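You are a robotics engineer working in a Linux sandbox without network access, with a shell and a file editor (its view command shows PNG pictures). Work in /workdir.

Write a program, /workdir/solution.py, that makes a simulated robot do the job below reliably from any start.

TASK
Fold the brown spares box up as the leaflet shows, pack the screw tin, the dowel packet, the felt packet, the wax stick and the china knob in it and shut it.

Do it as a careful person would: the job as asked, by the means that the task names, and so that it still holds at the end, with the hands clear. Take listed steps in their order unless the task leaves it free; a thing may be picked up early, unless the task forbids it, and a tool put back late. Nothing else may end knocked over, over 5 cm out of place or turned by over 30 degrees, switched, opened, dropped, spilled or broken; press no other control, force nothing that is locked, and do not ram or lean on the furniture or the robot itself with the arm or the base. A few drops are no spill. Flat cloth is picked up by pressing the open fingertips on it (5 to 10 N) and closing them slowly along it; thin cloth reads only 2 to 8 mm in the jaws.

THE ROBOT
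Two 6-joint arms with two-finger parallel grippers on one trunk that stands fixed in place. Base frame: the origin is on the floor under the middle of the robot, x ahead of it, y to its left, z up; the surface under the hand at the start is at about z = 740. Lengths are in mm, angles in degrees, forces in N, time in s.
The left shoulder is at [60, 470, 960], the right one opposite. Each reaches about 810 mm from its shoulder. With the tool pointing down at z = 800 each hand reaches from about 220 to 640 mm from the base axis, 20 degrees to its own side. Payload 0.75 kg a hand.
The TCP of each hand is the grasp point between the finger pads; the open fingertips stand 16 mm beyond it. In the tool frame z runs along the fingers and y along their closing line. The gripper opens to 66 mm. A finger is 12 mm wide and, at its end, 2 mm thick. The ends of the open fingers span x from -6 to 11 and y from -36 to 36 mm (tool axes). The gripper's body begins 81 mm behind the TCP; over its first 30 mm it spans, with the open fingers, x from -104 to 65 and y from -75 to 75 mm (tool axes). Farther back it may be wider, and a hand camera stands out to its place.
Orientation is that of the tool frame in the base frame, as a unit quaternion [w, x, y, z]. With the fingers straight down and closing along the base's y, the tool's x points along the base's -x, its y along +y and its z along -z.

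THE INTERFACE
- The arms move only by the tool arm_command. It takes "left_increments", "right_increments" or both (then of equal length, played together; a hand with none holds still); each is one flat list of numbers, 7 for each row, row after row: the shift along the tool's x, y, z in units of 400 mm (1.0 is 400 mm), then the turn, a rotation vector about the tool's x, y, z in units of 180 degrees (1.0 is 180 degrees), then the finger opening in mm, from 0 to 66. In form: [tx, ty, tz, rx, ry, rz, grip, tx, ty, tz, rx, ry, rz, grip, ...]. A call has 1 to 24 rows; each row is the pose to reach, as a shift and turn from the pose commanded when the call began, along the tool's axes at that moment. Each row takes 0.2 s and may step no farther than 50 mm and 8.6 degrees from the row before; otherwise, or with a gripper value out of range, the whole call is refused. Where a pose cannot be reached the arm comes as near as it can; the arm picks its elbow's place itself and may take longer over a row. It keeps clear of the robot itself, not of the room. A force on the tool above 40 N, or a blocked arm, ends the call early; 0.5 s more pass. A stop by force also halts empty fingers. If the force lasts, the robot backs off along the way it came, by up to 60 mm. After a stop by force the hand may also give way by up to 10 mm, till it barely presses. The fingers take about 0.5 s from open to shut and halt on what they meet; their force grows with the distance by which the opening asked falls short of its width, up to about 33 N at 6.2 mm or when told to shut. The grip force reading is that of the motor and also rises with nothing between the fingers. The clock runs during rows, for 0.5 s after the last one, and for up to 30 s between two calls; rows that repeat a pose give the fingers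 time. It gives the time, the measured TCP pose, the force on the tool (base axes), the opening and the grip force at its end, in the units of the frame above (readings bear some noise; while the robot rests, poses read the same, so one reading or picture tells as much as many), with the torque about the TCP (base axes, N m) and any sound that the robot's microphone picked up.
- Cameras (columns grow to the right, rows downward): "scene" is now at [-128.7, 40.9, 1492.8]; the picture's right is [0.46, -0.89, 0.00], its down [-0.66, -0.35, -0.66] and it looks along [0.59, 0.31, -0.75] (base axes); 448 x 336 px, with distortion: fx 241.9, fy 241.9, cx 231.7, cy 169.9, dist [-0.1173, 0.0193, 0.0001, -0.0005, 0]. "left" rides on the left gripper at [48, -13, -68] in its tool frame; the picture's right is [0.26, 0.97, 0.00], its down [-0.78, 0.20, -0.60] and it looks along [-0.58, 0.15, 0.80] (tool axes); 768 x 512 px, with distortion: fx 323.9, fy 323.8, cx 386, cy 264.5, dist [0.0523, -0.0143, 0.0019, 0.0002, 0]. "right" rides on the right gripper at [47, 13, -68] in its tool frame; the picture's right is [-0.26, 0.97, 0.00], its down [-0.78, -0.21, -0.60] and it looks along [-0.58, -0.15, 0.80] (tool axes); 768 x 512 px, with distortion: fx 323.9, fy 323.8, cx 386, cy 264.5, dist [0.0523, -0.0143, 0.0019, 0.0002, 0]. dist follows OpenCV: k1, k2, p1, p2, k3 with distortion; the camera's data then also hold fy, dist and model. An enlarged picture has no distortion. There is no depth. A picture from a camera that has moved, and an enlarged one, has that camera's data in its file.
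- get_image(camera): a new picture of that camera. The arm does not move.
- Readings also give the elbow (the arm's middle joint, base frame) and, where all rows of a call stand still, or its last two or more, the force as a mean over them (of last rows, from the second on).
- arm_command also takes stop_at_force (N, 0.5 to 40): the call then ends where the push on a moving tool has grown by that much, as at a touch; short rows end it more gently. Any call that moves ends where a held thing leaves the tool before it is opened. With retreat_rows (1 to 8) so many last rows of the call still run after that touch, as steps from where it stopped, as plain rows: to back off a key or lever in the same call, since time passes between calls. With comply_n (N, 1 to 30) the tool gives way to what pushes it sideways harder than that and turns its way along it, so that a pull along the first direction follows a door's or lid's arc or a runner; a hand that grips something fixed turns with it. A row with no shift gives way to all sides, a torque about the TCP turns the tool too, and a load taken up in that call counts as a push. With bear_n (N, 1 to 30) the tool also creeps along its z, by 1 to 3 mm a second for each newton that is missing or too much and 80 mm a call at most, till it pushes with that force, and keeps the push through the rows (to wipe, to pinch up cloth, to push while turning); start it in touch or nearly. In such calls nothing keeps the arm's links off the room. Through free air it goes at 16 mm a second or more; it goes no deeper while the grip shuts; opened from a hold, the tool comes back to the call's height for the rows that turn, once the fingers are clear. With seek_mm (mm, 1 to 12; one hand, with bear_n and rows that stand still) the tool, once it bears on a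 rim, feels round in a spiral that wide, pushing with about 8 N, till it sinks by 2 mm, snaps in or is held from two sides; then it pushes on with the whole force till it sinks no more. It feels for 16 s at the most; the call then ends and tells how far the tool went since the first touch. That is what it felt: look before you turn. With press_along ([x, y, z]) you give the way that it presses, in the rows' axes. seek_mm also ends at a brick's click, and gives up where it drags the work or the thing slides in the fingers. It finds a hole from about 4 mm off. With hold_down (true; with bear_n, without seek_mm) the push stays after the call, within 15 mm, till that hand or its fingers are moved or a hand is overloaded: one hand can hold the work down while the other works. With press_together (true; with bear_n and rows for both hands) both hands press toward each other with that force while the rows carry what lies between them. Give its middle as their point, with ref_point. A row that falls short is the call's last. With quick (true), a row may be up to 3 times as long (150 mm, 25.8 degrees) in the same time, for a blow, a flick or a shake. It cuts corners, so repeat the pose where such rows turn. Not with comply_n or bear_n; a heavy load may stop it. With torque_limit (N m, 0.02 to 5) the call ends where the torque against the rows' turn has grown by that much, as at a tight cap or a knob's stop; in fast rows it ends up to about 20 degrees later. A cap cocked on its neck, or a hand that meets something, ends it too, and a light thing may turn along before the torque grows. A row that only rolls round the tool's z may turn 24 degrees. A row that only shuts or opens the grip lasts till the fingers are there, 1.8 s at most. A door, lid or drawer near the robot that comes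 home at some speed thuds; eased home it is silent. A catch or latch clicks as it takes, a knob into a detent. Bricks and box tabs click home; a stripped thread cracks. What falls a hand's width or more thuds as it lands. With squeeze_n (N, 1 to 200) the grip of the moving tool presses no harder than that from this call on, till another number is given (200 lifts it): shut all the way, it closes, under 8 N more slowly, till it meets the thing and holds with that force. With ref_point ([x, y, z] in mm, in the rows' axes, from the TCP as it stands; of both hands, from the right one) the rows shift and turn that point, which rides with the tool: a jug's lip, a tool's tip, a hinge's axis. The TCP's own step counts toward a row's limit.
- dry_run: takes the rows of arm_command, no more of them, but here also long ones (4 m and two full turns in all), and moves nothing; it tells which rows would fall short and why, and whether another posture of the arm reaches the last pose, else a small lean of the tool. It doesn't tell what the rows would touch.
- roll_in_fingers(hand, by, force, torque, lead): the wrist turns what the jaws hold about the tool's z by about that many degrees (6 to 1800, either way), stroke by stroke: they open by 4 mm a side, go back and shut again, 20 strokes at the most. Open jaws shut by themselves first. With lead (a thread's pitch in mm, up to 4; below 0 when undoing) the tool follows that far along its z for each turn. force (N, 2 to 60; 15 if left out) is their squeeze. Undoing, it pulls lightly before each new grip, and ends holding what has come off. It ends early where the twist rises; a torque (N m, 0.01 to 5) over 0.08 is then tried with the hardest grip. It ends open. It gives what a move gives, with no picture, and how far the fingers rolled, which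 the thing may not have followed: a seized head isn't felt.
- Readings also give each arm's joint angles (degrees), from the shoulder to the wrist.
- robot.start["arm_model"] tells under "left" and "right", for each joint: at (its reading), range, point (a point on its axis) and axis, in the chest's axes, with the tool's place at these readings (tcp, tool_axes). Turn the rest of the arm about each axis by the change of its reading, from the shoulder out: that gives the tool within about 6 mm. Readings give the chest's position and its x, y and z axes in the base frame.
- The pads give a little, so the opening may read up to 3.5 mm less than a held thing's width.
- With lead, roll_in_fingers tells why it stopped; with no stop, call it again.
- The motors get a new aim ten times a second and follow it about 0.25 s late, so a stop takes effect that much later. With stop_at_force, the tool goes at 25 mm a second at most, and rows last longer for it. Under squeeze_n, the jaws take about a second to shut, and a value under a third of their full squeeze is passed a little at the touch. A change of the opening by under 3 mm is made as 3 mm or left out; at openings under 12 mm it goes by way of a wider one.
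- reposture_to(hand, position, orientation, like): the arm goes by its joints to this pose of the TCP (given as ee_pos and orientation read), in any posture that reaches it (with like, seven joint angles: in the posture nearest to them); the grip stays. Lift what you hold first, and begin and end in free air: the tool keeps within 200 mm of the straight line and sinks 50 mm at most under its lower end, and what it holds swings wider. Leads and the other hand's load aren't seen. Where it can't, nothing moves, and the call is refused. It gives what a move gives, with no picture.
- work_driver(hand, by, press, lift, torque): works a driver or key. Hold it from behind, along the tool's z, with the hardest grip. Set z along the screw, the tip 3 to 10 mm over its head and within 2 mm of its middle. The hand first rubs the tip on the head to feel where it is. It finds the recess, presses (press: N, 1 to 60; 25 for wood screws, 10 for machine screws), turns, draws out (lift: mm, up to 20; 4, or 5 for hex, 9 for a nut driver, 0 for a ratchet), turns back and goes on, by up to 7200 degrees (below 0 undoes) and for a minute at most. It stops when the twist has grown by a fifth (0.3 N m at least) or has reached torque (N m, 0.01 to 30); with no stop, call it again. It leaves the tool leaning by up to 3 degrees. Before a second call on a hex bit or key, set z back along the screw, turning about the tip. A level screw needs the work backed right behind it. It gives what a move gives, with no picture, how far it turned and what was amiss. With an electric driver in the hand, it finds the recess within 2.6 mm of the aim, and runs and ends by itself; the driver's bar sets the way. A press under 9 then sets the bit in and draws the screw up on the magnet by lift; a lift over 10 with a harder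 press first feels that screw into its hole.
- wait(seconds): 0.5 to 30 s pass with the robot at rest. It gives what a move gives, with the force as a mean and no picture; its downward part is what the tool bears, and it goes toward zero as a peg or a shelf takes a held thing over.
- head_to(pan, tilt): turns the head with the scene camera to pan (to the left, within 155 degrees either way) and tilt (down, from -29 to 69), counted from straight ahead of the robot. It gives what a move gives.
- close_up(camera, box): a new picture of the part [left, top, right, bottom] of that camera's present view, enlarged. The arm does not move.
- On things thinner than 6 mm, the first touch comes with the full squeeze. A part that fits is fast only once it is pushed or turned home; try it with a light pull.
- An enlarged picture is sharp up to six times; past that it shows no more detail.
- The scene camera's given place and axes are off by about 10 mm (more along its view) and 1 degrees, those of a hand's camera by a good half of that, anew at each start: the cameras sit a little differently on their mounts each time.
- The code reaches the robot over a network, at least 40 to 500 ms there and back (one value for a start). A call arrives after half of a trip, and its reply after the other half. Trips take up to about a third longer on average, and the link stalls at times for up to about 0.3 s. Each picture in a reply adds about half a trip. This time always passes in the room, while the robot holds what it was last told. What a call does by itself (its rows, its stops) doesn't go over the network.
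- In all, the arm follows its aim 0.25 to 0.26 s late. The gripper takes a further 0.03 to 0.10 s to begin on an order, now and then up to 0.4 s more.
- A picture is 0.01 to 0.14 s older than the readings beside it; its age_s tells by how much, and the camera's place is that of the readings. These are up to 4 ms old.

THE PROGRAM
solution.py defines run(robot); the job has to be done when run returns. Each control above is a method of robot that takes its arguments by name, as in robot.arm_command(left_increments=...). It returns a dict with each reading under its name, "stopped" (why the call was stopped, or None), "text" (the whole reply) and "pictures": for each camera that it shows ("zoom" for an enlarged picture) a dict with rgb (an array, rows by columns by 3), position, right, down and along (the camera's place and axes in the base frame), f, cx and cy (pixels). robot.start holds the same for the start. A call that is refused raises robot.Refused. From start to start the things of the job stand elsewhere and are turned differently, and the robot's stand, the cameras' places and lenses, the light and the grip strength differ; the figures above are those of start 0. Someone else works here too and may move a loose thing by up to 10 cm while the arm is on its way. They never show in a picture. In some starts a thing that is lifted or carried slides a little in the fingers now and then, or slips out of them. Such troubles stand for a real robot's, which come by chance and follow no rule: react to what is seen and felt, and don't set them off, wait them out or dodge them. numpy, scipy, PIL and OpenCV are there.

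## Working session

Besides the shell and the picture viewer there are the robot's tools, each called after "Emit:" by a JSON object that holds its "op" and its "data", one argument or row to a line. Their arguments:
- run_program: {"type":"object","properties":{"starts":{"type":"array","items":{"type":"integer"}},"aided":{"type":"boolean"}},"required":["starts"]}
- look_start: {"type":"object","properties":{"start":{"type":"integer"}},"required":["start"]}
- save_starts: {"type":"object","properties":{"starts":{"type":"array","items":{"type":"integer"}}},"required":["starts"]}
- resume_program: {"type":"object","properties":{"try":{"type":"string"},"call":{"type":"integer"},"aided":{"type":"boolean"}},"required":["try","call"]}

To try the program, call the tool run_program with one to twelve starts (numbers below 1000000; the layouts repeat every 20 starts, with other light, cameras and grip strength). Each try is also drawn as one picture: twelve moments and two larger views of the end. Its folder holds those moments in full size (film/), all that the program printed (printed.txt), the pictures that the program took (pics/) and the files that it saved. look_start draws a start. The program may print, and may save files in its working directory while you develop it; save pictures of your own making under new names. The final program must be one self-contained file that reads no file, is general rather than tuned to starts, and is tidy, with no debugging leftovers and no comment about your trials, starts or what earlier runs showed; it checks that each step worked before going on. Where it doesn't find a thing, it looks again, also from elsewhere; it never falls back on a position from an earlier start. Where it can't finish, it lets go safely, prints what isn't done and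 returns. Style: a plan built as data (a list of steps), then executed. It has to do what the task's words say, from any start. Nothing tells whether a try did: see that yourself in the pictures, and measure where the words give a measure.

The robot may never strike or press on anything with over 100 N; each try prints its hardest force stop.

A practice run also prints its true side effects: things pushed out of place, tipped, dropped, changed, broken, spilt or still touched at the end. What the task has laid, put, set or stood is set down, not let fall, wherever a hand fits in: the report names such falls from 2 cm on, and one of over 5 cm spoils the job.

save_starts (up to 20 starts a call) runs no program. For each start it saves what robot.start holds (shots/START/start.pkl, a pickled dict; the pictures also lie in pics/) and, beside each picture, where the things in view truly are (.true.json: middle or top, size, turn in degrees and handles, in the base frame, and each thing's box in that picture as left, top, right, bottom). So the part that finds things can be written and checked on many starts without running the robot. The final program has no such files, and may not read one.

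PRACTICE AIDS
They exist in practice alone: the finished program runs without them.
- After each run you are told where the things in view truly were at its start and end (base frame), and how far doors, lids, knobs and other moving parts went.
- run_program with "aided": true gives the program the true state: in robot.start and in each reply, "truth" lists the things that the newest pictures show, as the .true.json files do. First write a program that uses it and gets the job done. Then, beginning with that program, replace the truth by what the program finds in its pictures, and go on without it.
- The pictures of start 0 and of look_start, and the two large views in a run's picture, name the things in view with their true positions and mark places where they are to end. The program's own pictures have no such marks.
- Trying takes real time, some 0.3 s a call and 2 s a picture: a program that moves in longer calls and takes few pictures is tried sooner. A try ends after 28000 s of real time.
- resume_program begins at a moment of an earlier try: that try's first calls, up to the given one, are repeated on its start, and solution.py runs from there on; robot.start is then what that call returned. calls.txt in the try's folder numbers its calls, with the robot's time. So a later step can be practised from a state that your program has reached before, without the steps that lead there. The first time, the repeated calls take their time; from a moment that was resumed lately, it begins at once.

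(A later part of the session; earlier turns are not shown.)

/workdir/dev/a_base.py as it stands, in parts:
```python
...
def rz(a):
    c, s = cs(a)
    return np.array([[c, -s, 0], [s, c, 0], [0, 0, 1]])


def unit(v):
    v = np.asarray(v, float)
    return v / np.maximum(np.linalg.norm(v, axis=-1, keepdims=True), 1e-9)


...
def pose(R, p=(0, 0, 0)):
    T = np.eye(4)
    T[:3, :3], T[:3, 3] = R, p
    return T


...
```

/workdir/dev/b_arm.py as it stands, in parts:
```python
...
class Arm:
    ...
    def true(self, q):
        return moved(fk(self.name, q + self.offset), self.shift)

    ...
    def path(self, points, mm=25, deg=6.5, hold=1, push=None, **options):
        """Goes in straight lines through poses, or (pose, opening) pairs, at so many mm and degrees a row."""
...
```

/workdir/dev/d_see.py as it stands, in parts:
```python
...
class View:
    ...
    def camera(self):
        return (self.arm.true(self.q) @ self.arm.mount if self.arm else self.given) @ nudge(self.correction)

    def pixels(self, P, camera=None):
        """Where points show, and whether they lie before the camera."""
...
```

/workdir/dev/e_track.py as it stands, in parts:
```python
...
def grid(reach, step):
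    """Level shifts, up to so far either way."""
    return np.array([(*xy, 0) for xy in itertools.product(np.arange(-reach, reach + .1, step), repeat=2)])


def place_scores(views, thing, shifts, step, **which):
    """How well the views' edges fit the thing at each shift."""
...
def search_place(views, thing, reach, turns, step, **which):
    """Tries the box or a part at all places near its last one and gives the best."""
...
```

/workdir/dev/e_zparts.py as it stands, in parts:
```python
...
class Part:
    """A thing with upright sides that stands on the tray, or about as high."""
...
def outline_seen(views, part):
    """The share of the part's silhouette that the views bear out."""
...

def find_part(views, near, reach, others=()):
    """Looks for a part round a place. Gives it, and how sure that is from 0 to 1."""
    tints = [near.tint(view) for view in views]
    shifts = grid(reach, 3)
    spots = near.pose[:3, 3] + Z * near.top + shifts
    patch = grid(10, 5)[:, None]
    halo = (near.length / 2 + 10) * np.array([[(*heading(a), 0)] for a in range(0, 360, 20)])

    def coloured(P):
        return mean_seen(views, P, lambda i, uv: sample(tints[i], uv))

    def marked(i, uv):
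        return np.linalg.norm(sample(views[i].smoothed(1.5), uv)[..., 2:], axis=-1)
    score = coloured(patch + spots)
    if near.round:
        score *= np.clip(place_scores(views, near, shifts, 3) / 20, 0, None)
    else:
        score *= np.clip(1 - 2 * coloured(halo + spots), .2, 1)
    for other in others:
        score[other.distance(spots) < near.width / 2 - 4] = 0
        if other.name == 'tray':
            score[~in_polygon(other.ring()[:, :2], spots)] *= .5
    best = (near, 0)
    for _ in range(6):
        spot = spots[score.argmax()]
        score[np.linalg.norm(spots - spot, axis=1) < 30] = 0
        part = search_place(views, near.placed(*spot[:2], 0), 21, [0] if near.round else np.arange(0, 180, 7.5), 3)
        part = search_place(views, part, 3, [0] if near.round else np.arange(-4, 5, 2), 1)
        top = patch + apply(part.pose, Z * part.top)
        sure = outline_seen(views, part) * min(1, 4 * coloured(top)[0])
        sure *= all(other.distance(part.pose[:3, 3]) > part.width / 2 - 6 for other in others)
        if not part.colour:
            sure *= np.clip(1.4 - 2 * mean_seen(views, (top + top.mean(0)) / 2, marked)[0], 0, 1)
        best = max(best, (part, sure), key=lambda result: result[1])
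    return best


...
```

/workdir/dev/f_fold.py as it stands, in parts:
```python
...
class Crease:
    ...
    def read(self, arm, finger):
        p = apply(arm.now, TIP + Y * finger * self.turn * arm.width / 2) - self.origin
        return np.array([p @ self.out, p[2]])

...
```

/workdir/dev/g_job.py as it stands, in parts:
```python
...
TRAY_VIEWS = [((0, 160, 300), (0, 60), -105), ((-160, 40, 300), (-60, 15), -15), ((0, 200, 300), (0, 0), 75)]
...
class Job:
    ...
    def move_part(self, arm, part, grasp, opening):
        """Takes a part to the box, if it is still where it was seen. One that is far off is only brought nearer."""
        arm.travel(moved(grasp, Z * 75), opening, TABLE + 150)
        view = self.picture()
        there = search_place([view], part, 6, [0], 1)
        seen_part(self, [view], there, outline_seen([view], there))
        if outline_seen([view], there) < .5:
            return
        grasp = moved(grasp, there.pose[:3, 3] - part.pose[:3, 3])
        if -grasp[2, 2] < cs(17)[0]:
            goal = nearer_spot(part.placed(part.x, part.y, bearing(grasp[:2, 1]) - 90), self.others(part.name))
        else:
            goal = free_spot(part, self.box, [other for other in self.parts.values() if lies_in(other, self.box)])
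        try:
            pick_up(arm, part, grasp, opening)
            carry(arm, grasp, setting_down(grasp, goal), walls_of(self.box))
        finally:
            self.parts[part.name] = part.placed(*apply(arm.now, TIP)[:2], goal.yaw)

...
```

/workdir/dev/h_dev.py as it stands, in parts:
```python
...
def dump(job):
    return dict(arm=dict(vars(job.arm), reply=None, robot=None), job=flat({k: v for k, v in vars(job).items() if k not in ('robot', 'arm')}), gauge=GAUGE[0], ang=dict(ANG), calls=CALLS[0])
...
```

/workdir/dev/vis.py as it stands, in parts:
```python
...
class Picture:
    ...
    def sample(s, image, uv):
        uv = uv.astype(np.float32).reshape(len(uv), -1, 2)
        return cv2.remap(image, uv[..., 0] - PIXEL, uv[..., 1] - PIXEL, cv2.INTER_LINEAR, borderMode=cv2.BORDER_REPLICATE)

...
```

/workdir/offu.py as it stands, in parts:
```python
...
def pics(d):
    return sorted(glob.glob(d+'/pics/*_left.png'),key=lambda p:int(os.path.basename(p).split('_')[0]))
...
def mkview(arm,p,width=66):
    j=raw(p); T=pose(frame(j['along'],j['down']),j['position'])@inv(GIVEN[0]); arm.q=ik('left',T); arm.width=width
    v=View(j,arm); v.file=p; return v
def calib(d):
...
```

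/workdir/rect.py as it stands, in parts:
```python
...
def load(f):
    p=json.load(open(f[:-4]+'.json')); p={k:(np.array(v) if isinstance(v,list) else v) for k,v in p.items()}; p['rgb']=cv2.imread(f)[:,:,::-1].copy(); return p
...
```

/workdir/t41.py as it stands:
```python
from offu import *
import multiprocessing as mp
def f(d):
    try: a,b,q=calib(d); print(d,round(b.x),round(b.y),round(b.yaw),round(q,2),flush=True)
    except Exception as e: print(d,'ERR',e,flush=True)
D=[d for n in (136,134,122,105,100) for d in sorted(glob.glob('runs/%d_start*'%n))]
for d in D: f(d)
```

Emit:
{"op": "resume_program", "data": {
  "try": "136_start502",
  "call": 1294,
  "aided": true
}}

```text
start 502: the program ran to its end; ended at 2345 s after 264 calls; force stops 1, the hardest at 40 N; side effects: none; picture: runs/138_start502/film.png
truly, at the start (base frame, mm): brown spares box middle [432.0, 387.0, 741.0], turned -5.0 degrees; screw tin middle [475.0, -79.0, 753.0], turned 132.0 degrees; brown spares box inside top [432.0, 389.0, 743.0], turned -5.0 degrees; dowel packet middle [527.0, 1.0, 753.0], turned 138.0 degrees; felt packet middle [420.0, -14.0, 752.0], turned 124.0 degrees; wax stick middle [450.0, 88.0, 752.0], turned 127.0 degrees; china knob middle [366.0, 43.0, 756.0], turned 132.0 degrees; flat grey tray middle [454.0, 14.0, 745.0], turned 132.0 degrees; brown spares box left side middle [308.0, 397.0, 741.0], turned to 0.0 degrees (shut 90.0, open 0.0); brown spares box inner wall middle [418.0, 217.0, 741.0], turned to -0.0 degrees (shut 90.0, open 0.0); brown spares box left front ear middle [299.0, 290.0, 741.0], turned to -0.0 degrees (shut 90.0, open 0.0); brown spares box front wall middle [423.0, 278.0, 741.0], turned to -0.0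 degrees (shut 90.0, open 0.0); brown spares box left back ear middle [317.0, 504.0, 741.0], turned to 0.0 degrees (shut 90.0, open 0.0); brown spares box back wall middle [441.0, 496.0, 741.0], turned to -0.0 degrees (shut 90.0, open 0.0); brown spares box wall top middle [420.0, 248.0, 741.0], turned to -0.0 degrees (shut 90.0, open 0.0); brown spares box right side middle [555.0, 377.0, 741.0], turned to 0.0 degrees (shut 90.0, open 0.0)
truly, at the end (base frame, mm): brown spares box lid middle [449.0, 412.0, 796.0], turned to 92.8 degrees (shut 90.0, open 0.0); brown spares box back wall middle [449.0, 487.0, 769.0], turned to 87.7 degrees (shut 90.0, open 0.0); brown spares box left lid wing middle [357.0, 408.0, 775.0], turned to 89.8 degrees (shut 90.0, open 0.0); brown spares box left side middle [352.0, 404.0, 769.0], turned to 89.4 degrees (shut 90.0, open 0.0); brown spares box wall top middle [450.0, 326.0, 796.0], turned to 91.5 degrees (shut 90.0, open 0.0); brown spares box lid flap middle [450.0, 335.0, 772.0], turned to 87.0 degrees (shut 90.0, open 0.0); brown spares box right lid wing middle [542.0, 409.0, 775.0], turned to 88.8 degrees (shut 90.0, open 0.0); brown spares box inner wall middle [450.0, 330.0, 769.0], turned to 87.7 degrees (shut 90.0, open 0.0); brown spares box front wall middle [450.0, 323.0, 769.0], turned to 89.5 degrees (shut 90.0, open 0.0); brown spares box right side middle [546.0, 405.0, 769.0], turned to 89.4 degrees (shut 90.0, open 0.0)
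truly, parts that move: brown spares box left side turns from 90 (shut) to 0 (open) degrees: 0 at the start, 0 to 149.1 on the way, 89.4 at the end; brown spares box inner wall turns from 90 (shut) to 0 (open) degrees: -0 at the start, -1.3 to 101.5 on the way, 87.7 at the end; brown spares box left front ear turns from 90 (shut) to 0 (open) degrees: -0 at the start, -36.9 to 151 on the way, 89.6 at the end; brown spares box front wall turns from 90 (shut) to 0 (open) degrees: -0 at the start, -0.1 to 110 on the way, 89.5 at the end; brown spares box left back ear turns from 90 (shut) to 0 (open) degrees: 0 at the start, -36.8 to 140.9 on the way, 89.5 at the end; brown spares box back wall turns from 90 (shut) to 0 (open) degrees: -0 at the start, -0.3 to 87.7 on the way, 87.7 at the end; brown spares box wall top turns from 90 (shut) to 0 (open) degrees: -0 at the start, -0 to 153.4 on the way, 91.5 at the end; brown spares box right side turns from 90 (shut) to 0 (open) degrees: 0 at the start, 0 to 149.1 on the way, 89.4 at the end

15@1294 >lbe=77| STOP [('work', 1554), ('tip_up', 1294)] extra0 [1.9 0.1 7. ] [ 3.8  1.6 -2. ] tipped-1 w8 F6 y542 (lbe=89 wt=82 iw=98 bw=77) >bw=27 ld=5 ERR bw:27/23 ld:5/12| press 
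16@1336 sc1.0 do1.0 fe1.0 wa1.0 ch1.0 tr1.0 
17@1349 rim2.6 sc1.0 do1.0 fe1.0 wa1.0 ch1.0 tr1.0 sc1.0 held48 sc1.0 
18@1394 do1.0 held33 do1.0 
19@1417 fe1.0 held39 fe1.0 
20@1440 wa1.0 held22 wa1.0 
21@1463 ch1.0 held29 ch1.0 
22@1486 >bw=22 ld=9| 
23@1498 rim2.6 tr1.0 
24@1519 >lbe=83| .stage w66 F5 y418 (lbe=82 wt=91 iw=89 bw=26 ld=29) .stage w66 F1 y418 (lbe=88 rbe=88 bw=67 ld=24) .stage w44 F4 y418 () .stage w38 F4 y418 (ld=30 lf=86) .stage w38 F4 y418 (bw=88 ld=63 lf=93) .stage w33 F5 y422 (bw=85 ld=72 lf=101) .stage w33 F4 y424 (ld=80) .stage w66 F4 y416 (ld=93 lf=87) >bw=88 ld=90 ERR lf:71/87| 
25@1557 
26@1558
```

```bash
cd /workdir; wc -l /tmp/t41.out; awk '$5<0.7 || /ERR/' /tmp/t41.out; pgrep -f t41.py; cat > t42.py <<'E'
from offu import *
import re
# list survey triples: views whose 'along' matches the TRAY_VIEWS pattern
out={}
for d in sorted(glob.glob('runs/1[023][0-9]_start*')):
    if not os.path.exists(d+'/cal.pkl'): continue
    P=pics(d); J=[json.load(open(p[:-4]+'.json')) for p in P]; A=np.array([j['along'] for j in J]); C=np.array([j['position'] for j in J])
    idx=[i for i in range(20,len(P)-2) if A[i,1]<-.6 and abs(A[i,0])<.15 and C[i,1]<400 and A[i+1,0]>.55 and abs(C[i+1,1]-(C[i,1]-122))<20 and A[i+2,2]<-.93]
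    out[d]=idx
pickle.dump(out,open('surv.pkl','wb')); print(len(out),sum(map(len,out.values())),[ (d[5:],v) for d,v in out.items()][:6])
E
python3 t42.py; python3 - <<'E'
import glob,json
for s in range(20):
    f=glob.glob('/workdir/shots/%d/pics/*scene.true.json'%s)
    print(s,len(f),end='; ')
E
```

```text
58 /tmp/t41.out
runs/105_start201 ERR [Errno 2] No such file or directory: 'runs/105_start201/pics/000_scene.json'
runs/105_start202 ERR [Errno 2] No such file or directory: 'runs/105_start202/pics/000_scene.json'
runs/105_start203 ERR [Errno 2] No such file or directory: 'runs/105_start203/pics/000_scene.json'
runs/105_start204 ERR [Errno 2] No such file or directory: 'runs/105_start204/pics/000_scene.json'
runs/105_start205 ERR [Errno 2] No such file or directory: 'runs/105_start205/pics/000_scene.json'
runs/105_start206 ERR [Errno 2] No such file or directory: 'runs/105_start206/pics/000_scene.json'
runs/105_start208 ERR [Errno 2] No such file or directory: 'runs/105_start208/pics/000_scene.json'
runs/105_start210 ERR [Errno 2] No such file or directory: 'runs/105_start210/pics/000_scene.json'
runs/105_start211 ERR [Errno 2] No such file or directory: 'runs/105_start211/pics/000_scene.json'
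runs/105_start212 ERR [Errno 2] No such file or directory: 'runs/105_start212/pics/000_scene.json'
runs/105_start213 ERR [Errno 2] No such file or directory: 'runs/105_start213/pics/000_scene.json'
runs/105_start215 ERR [Errno 2] No such file or directory: 'runs/105_start215/pics/000_scene.json'
runs/100_start120 ERR [Errno 2] No such file or directory: 'runs/100_start120/pics/000_scene.json'
runs/100_start121 ERR [Errno 2] No such file or directory: 'runs/100_start121/pics/000_scene.json'
runs/100_start123 ERR [Errno 2] No such file or directory: 'runs/100_start123/pics/000_scene.json'
runs/100_start127 ERR [Errno 2] No such file or directory: 'runs/100_start127/pics/000_scene.json'
runs/100_start134 ERR [Errno 2] No such file or directory: 'runs/100_start134/pics/000_scene.json'
runs/100_start135 ERR [Errno 2] No such file or directory: 'runs/100_start135/pics/000_scene.json'
runs/100_start136 ERR [Errno 2] No such file or directory: 'runs/100_start136/pics/000_scene.json'
runs/100_start139 ERR [Errno 2] No such file or directory: 'runs/100_start139/pics/000_scene.json'
runs/100_start149 ERR [Errno 2] No such file or directory: 'runs/100_start149/pics/000_scene.json'
runs/100_start150 ERR [Errno 2] No such file or directory: 'runs/100_start150/pics/000_scene.json'
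36 96 [('122_start300', []), ('122_start303', [170, 185, 191]), ('122_start304', [177, 180, 198]), ('122_start307', [177, 192, 198]), ('122_start309', [215, 218, 236]), ('122_start311', [203, 206, 215, 233])]
0 1; 1 1; 2 1; 3 1; 4 1; 5 1; 6 1; 7 1; 8 1; 9 1; 10 1; 11 1; 12 1; 13 1; 14 1; 15 1; 16 1; 17 1; 18 1; 19 1; 
```

```bash
cd /workdir && cp dev/e_zparts.py old/e_zparts_136.py && python3 - <<'E'
def sub(p,a,b):
    s=open(p).read(); assert s.count(a)==1,(p,a,s.count(a)); open(p,'w').write(s.replace(a,b))
f='dev/e_zparts.py'
sub(f,'''def find_part(views''','''def shadow_seen(views, part, shifts):
    """How clearly the shadow under a part's overhanging head shows at each shift, from 0 to 1.

    In a glare it is all that tells the white knob from the tray.
    """
    spots, total, count = part.pose[:3, 3] + shifts, np.zeros(len(shifts)), .8
    for view in views if part.foot else ():
        sight = view.camera[:3, 3] - spots
        level = sight * [1, 1, 0]
        bared = part.foot * np.linalg.norm(level, axis=1, keepdims=True) / sight[:, 2:]
        outward = np.array([unit(level) @ rz(a) for a in (-40, -20, 0, 20, 40)])
        uv = view.pixels(spots + np.array([outward * (part.radius - np.minimum(bared, 12) / 2), outward * (part.radius + 5),
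                                           outward * part.radius / 3 + Z * part.top]))
        shade, floor, head = sample(view.log, uv)[..., 1]
        weight = sample(view.clear, uv).min(0) * np.clip(bared[:, 0] / 5 - .5, 0, 1) / len(outward)
        total = total + (np.clip((np.minimum(floor, head) - shade) / .1, 0, 1) * weight).sum(0)
        count = count + weight.sum(0)
    return total / np.maximum(count - .8, .8 * min(2, len(views)))


def part_seen(views, part):
    return max(outline_seen(views, part), .8 * shadow_seen(views, part, np.zeros((1, 3)))[0])


def find_part(views''')
sub(f,'''spots, total, count = part.pose[:3, 3] + shifts, np.zeros(len(shifts)), .8''','''spots, total, count = part.pose[:3, 3] + shifts, np.zeros(len(shifts)), 0''')
sub(f,'''np.maximum(count - .8, .8 * min''','''np.maximum(count, .8 * min''')
sub(f,'''        score *= np.clip(place_scores(views, near, shifts, 3) / 20, 0, None)
''','''        score *= np.clip(place_scores(views, near, shifts, 3) / 20, 0, None) + shadow_seen(views, near, shifts) ** 2
''')
sub(f,'''        sure = outline_seen(views, part) * min(1, 4''','''        sure = part_seen(views, part) * min(1, 4''')
sub('dev/g_job.py','''        if outline_seen([view], there) < .5:''','''        if part_seen([view], there) < .5:''')
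E
cat > t43.py <<'E'
from offu import *
d='runs/136_start514'; arm,box,f=calib(d)
P=pics(d); V=[mkview(arm,p) for p in P[-6:]]; z=np.zeros((1,3))
for n in (3,6):
    views=V[:n]; tray=Part('tray',391,159,-86.5); t=time.time()
    part,found=find_part(views,Part('china knob',tray.x,tray.y),240,[tray,Part('walls',448,426,-1)]); print('knob',part.x,part.y,found, outline_seen(views,part),shadow_seen(views,part,z),[shadow_seen([v],part,z)[0].round(2) for v in views],time.time()-t)
    g=grid(240,3); k=Part('china knob',tray.x,tray.y); s=shadow_seen(views,k,g); ps=place_scores(views,k,g,3)/20; far=np.linalg.norm(g+k.pose[:3,3]-[442,83,744],axis=1)>15
    print('shadow true/false',s[~far].max(),s[far].max(),'place',ps[~far].max(),ps[far].max())
for n,w in (('1393',50),('1415',56),('1436',38)):
    v=mkview(arm,d+'/pics/%s_left.png'%n,w); k=search_place([v],Part('china knob',472,-55),12,[0],1); print(n,k.x,k.y,outline_seen([v],k),shadow_seen([v],k,z))
E
python3 t43.py
```

```text
Traceback (most recent call last):
  File "/workdir/t43.py", line 6, in <module>
    part,found=find_part(views,Part('china knob',tray.x,tray.y),240,[tray,Part('walls',448,426,-1)]); print('knob',part.x,part.y,found, outline_seen(views,part),shadow_seen(views,part,z),[shadow_seen([v],part,z)[0].round(2) for v in views],time.time()-t)
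               ~~~~~~~~~^^^^^^^^^^^^^^^^^^^^^^^^^^^^^^^^^^^^^^^^^^^^^^^^^^^^^^^^^^^^^^^^^^^^^^^^^^^^
  File "e_zparts.py", line 124, in find_part
  File "e_zparts.py", line 98, in shadow_seen
  File "d_see.py", line 9, in sample
    return d,{e['call']:e for e in L if e['kind']=='view'},[e for e in L if e['kind']=='look'],L
             ^^^^^^^^^^^^^^^^^^^^^^^^^^^^^^^^^^^^^^^^^^^^^^^^^^^^^^^^^^^^^^^^^^^^^^^^^^^^^^^^^^^
cv2.error: OpenCV(4.12.0) /io/opencv/modules/imgproc/src/imgwarp.cpp:1713: error: (-215:Assertion failed) dst.cols < SHRT_MAX && dst.rows < SHRT_MAX && src.cols < SHRT_MAX && src.rows < SHRT_MAX in function 'remap'
```

```bash
cd /workdir && ls -la && ls dev old && wc -l dev/*.py && cat dev/e_zparts.py
```

```text
total 2772
drwxr-xr-x  10 agent agent    4096 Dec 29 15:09 .
drwxr-xr-x  22 root  root     4096 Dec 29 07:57 ..
drwxr-xr-x   2 agent agent    4096 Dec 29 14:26 __pycache__
-rwxr-xr-x   1 agent agent     102 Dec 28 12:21 b.sh
-rw-r--r--   1 agent agent     397 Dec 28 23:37 bf.py
-rwxr-xr-x   1 agent agent     200 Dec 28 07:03 calls.sh
drwxr-xr-x   2 agent agent    4096 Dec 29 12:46 dev
-rw-r--r--   1 agent agent  884436 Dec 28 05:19 flat.pkl
-rw-r--r--   1 agent agent 1576632 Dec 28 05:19 flat2.pkl
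-rw-r--r--   1 agent agent    1263 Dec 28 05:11 geo.py
-rw-r--r--   1 agent agent     222 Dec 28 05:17 lib.py
-rw-r--r--   1 agent agent     540 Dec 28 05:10 mont.py
-rw-r--r--   1 agent agent    1740 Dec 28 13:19 off.py
-rw-r--r--   1 agent agent    1263 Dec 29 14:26 offu.py
drwxr-xr-x   3 agent agent    4096 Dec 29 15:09 old
drwxr-xr-x   2 agent agent    4096 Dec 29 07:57 pics
-rw-r--r--   1 agent agent    1065 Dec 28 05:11 rect.py
-rw-r--r--   1 agent agent    1768 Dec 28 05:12 rect2.py
drwxr-xr-x 243 agent agent   12288 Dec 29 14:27 runs
-rw-r--r--   1 agent agent     543 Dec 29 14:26 s502.pkl
drwxr-xr-x  23 agent agent    4096 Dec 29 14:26 shots
-rw-r--r--   1 agent agent   93122 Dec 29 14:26 solution.py
drwxr-xr-x   3 agent agent    4096 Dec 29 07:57 start0
-rw-r--r--   1 agent agent    1068 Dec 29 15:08 surv.pkl
-rw-r--r--   1 agent agent     670 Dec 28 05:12 t1.py
-rw-r--r--   1 agent agent     702 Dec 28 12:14 t10.py
-rw-r--r--   1 agent agent     529 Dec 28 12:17 t11.py
-rw-r--r--   1 agent agent     339 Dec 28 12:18 t12.py
-rw-r--r--   1 agent agent    1398 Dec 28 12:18 t13.py
-rw-r--r--   1 agent agent     745 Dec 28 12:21 t14.py
-rw-r--r--   1 agent agent     754 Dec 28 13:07 t15.py
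-rw-r--r--   1 agent agent     401 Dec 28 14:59 t16.py
-rw-r--r--   1 agent agent    1322 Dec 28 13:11 t17.py
-rw-r--r--   1 agent agent    1381 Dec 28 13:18 t18.py
-rw-r--r--   1 agent agent    1039 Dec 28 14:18 t19.py
-rw-r--r--   1 agent agent    1717 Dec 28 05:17 t2.py
-rw-r--r--   1 agent agent     872 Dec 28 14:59 t20.py
-rw-r--r--   1 agent agent     803 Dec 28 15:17 t21.py
-rw-r--r--   1 agent agent    1523 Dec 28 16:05 t22.py
-rw-r--r--   1 agent agent     454 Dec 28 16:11 t23.py
-rw-r--r--   1 agent agent     279 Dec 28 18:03 t24.py
-rw-r--r--   1 agent agent     343 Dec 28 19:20 t25.py
-rw-r--r--   1 agent agent     564 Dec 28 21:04 t26.py
-rw-r--r--   1 agent agent    1564 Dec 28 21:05 t27.py
-rw-r--r--   1 agent agent    1128 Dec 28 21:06 t28.py
-rw-r--r--   1 agent agent     437 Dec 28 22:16 t29.py
-rw-r--r--   1 agent agent    3586 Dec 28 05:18 t3.py
-rw-r--r--   1 agent agent     427 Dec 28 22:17 t30.py
-rw-r--r--   1 agent agent     980 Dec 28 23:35 t31.py
-rw-r--r--   1 agent agent    1150 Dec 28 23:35 t32.py
-rw-r--r--   1 agent agent     747 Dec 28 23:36 t33.py
-rw-r--r--   1 agent agent    1237 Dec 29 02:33 t34.py
-rw-r--r--   1 agent agent     556 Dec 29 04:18 t35.py
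-rw-r--r--   1 agent agent     610 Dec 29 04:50 t36.py
-rw-r--r--   1 agent agent     665 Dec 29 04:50 t37.py
-rw-r--r--   1 agent agent    1087 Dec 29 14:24 t38.py
-rw-r--r--   1 agent agent     642 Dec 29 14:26 t39.py
-rw-r--r--   1 agent agent    1752 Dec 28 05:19 t4.py
-rw-r--r--   1 agent agent     724 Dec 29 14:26 t40.py
-rw-r--r--   1 agent agent     305 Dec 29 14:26 t41.py
-rw-r--r--   1 agent agent     650 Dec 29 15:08 t42.py
-rw-r--r--   1 agent agent     937 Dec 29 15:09 t43.py
-rw-r--r--   1 agent agent    1142 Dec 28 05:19 t5.py
-rw-r--r--   1 agent agent    1629 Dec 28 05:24 t6.py
-rw-r--r--   1 agent agent     300 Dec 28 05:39 t7.py
-rw-r--r--   1 agent agent     856 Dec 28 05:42 t8.py
-rw-r--r--   1 agent agent     599 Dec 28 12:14 t9.py
-rw-r--r--   1 agent agent     832 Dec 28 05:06 tab.py
drwxr-xr-x   2 agent agent    4096 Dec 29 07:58 v
-rwxr-xr-x   1 agent agent     228 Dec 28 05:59 zm.sh
dev:
a_base.py
aid.py
arm.py
b_arm.py
base.py
box.py
c_box.py
d_see.py
e1.py
e_track.py
e_zparts.py
f_fold.py
f_zpack.py
fold.py
g_job.py
h_dev.py
kin.py
vis.py
x.py
z_run.py

old:
aid.py
arm.py
base.py
box.py
d_see_088.py
dev_096
e1.py
e_track_088.py
e_zparts_136.py
f_fold_101.py
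f_fold_106.py
f_fold_112.py
f_fold_122.py
f_fold_134.py
final_a.py
final_b.py
final_c.py
final_d.py
final_e.py
fold.py
g_job_134.py
kin.py
vis.py
x_123.py
x_227.py
   134 dev/a_base.py
    85 dev/aid.py
   118 dev/arm.py
   275 dev/b_arm.py
    49 dev/base.py
    81 dev/box.py
   118 dev/c_box.py
   142 dev/d_see.py
     7 dev/e1.py
   165 dev/e_track.py
   162 dev/e_zparts.py
   374 dev/f_fold.py
   129 dev/f_zpack.py
   218 dev/fold.py
   386 dev/g_job.py
   118 dev/h_dev.py
    50 dev/kin.py
    76 dev/vis.py
     5 dev/x.py
    16 dev/z_run.py
  2708 total
# ---------------------------------------------------------------- finding the parts

TRAY_FLOOR = 4.0
# Length, width and corner radius; the heights of the upright sides' foot and top;
# hue, its spread, the least saturation, and the least brightness as a share of the table's.
SHAPES = {
    'screw tin': (49, 49, 24.5, 0, 19, (3, 12, 60, .4)),
    'dowel packet': (60, 34, 0, 0, 18, (120, 45, 25, .3)),
    'felt packet': (40, 40, 0, 0, 17, (217, 25, 25, .3)),
    'wax stick': (62, 22, 0, 0, 17, (30, 10, 75, .75)),
    'china knob': (33, 33, 16.5, 17, 21, None),
    'tray': (250, 200, 10, 4, 6, None),
    'walls': (193, 160, 0, 0, 53, None),
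}
HOLLOW = ('tray', 'walls')


class Part:
    """A thing with upright sides that stands on the tray, or about as high."""

    def __init__(self, name, x, y, yaw=0.0):
        self.name, self.x, self.y, self.yaw = name, x, y, yaw
        self.length, self.width, self.radius, self.foot, self.top, self.colour = SHAPES[name]
        self.round = self.length == 2 * self.radius
        self.pose = pose(rz(yaw), (x, y, TABLE + TRAY_FLOOR))

    def placed(self, x, y, yaw):
        return Part(self.name, x, y, yaw)

    def ring(self, height=0.0):
        half = np.array([self.length, self.width]) / 2 - self.radius
        angles = np.arange(7.5, 360, 15) if self.radius else (45, 135, 225, 315)
        return apply(self.pose, [(*(np.sign(heading(a)) * half + self.radius * heading(a)), height) for a in angles])

    def distance(self, P):
        """How far points lie from the thing (from its rim if it is hollow), seen from above."""
        d = np.abs(apply(inv(self.pose), P)[..., :2]) - (np.array([self.length, self.width]) / 2 - self.radius)
        outside = np.linalg.norm(np.maximum(d, 0), axis=-1) + np.minimum(d.max(-1), 0) - self.radius
        return np.abs(outside + 2) - 2 if self.name in HOLLOW else outside

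    def edges(self, view):
        """Points on the silhouette in a view, their normals in the picture, and that none is of card against table."""
        C, camera = np.concatenate([self.ring(self.foot), self.ring(self.top)]), view.camera
        hull = C[cv2.convexHull(view.pixels(C, camera).astype(np.float32), returnPoints=False)[:, 0]]
        P, along = [], []
        for a, b in zip(hull, np.roll(hull, -1, 0)):
            n = math.ceil(np.linalg.norm(b - a) / 5)
            P += [a + (b - a) * (i + .5) / n for i in range(n)]
            along += [unit(b - a)] * n
        P = np.array(P)
        normal = unit(view.pixels(P + .2 * np.array(along), camera) - view.pixels(P, camera))[:, ::-1] * [1, -1]
        return P, normal, np.zeros(len(P), bool)

    def tint(self, view):
        """How much each pixel has the part's colour, from 0 to 1."""
        hue, saturation, value = cv2.split(cv2.cvtColor(blurred(view.rgb, 1), cv2.COLOR_RGB2HSV).astype(np.float32))
        if not self.colour:
            return np.clip((70 - saturation) / 25, 0, 1) * np.clip((value - blurred(value, 25) + 12) / 16, 0, 1)
        middle, spread, palest, darkest = self.colour
        bright = np.clip((value / np.percentile(value, 90) - darkest) / .15, 0, 1)
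        return (np.abs(wrapped(2 * hue - middle)) < spread) * np.clip((saturation - palest) / 25, 0, 1) * bright


def mean_seen(views, P, value):
    """The mean of a measure over the points along P's first axis, in the views that show them."""
    total, count = 0, 1e-3 + .3 * len(P)
    for i, view in enumerate(views):
        uv = view.pixels(P)
        clear = sample(view.clear, uv)
        total, count = total + (value(i, uv) * clear).sum(0), count + clear.sum(0)
    return total / count


def outline_seen(views, part):
    """The share of the part's silhouette that the views bear out."""
    hits, tried = 0, 0
    for view in views:
        P, normal, bare = part.edges(view)
        uv = view.pixels(P)
        hits += view.nearest_edge(uv, normal, 2.5, bare)[1].sum()
        tried += (sample(view.clear, uv) > .99).sum()
    return hits / max(tried, .6 * len(P) * min(2, len(views)))


def shadow_seen(views, part, shifts):
    """How clearly the shadow under a part's overhanging head shows at each shift, from 0 to 1.

    In a glare it is all that tells the white knob from the tray.
    """
    spots, total, count = part.pose[:3, 3] + shifts, np.zeros(len(shifts)), 0
    for view in views if part.foot else ():
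        sight = view.camera[:3, 3] - spots
        level = sight * [1, 1, 0]
        bared = part.foot * np.linalg.norm(level, axis=1, keepdims=True) / sight[:, 2:]
        outward = np.array([unit(level) @ rz(a) for a in (-40, -20, 0, 20, 40)])
        uv = view.pixels(spots + np.array([outward * (part.radius - np.minimum(bared, 12) / 2), outward * (part.radius + 5),
                                           outward * part.radius / 3 + Z * part.top]))
        shade, floor, head = sample(view.log, uv)[..., 1]
        weight = sample(view.clear, uv).min(0) * np.clip(bared[:, 0] / 5 - .5, 0, 1) / len(outward)
        total = total + (np.clip((np.minimum(floor, head) - shade) / .1, 0, 1) * weight).sum(0)
        count = count + weight.sum(0)
    return total / np.maximum(count, .8 * min(2, len(views)))


def part_seen(views, part):
    return max(outline_seen(views, part), .8 * shadow_seen(views, part, np.zeros((1, 3)))[0])


def find_part(views, near, reach, others=()):
    """Looks for a part round a place. Gives it, and how sure that is from 0 to 1."""
    tints = [near.tint(view) for view in views]
    shifts = grid(reach, 3)
    spots = near.pose[:3, 3] + Z * near.top + shifts
    patch = grid(10, 5)[:, None]
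    halo = (near.length / 2 + 10) * np.array([[(*heading(a), 0)] for a in range(0, 360, 20)])

    def coloured(P):
        return mean_seen(views, P, lambda i, uv: sample(tints[i], uv))

    def marked(i, uv):
        return np.linalg.norm(sample(views[i].smoothed(1.5), uv)[..., 2:], axis=-1)
    score = coloured(patch + spots)
    if near.round:
        score *= np.clip(place_scores(views, near, shifts, 3) / 20, 0, None) + shadow_seen(views, near, shifts) ** 2
    else:
        score *= np.clip(1 - 2 * coloured(halo + spots), .2, 1)
    for other in others:
        score[other.distance(spots) < near.width / 2 - 4] = 0
        if other.name == 'tray':
            score[~in_polygon(other.ring()[:, :2], spots)] *= .5
    best = (near, 0)
    for _ in range(6):
        spot = spots[score.argmax()]
        score[np.linalg.norm(spots - spot, axis=1) < 30] = 0
        part = search_place(views, near.placed(*spot[:2], 0), 21, [0] if near.round else np.arange(0, 180, 7.5), 3)
        part = search_place(views, part, 3, [0] if near.round else np.arange(-4, 5, 2), 1)
        top = patch + apply(part.pose, Z * part.top)
        sure = part_seen(views, part) * min(1, 4 * coloured(top)[0])
        sure *= all(other.distance(part.pose[:3, 3]) > part.width / 2 - 6 for other in others)
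        if not part.colour:
            sure *= np.clip(1.4 - 2 * mean_seen(views, (top + top.mean(0)) / 2, marked)[0], 0, 1)
        best = max(best, (part, sure), key=lambda result: result[1])
    return best


def find_tray(views, near, reach):
    """Finds the tray by its edges, then sets its outline where its grey meets the table's yellow."""
    tray = search_place(views, near, reach, np.arange(0, 180, 4), 8)
    shifts, turns = grid(12, 1), np.arange(-4, 4.1, .5)
    score = np.zeros((len(turns), len(shifts)))
    for view in views:
        yellow = view.log[..., 0] - view.log[..., 2]
        for i, turn in enumerate(turns):
            P, normal, _ = tray.placed(tray.x, tray.y, tray.yaw + turn).edges(view)
            uv, aside = view.pixels(P[::2, None] + shifts), 2 * normal[::2, None]
            contrast = np.clip(sample(yellow, uv + aside) - sample(yellow, uv - aside), -.2, .2)
            score[i] += (contrast * sample(view.clear, uv)).sum(0)
    i, j = np.unravel_index(score.argmax(), score.shape)
    tray = tray.placed(tray.x + shifts[j, 0], tray.y + shifts[j, 1], tray.yaw + turns[i])
    return tray, outline_seen(views, tray)
```

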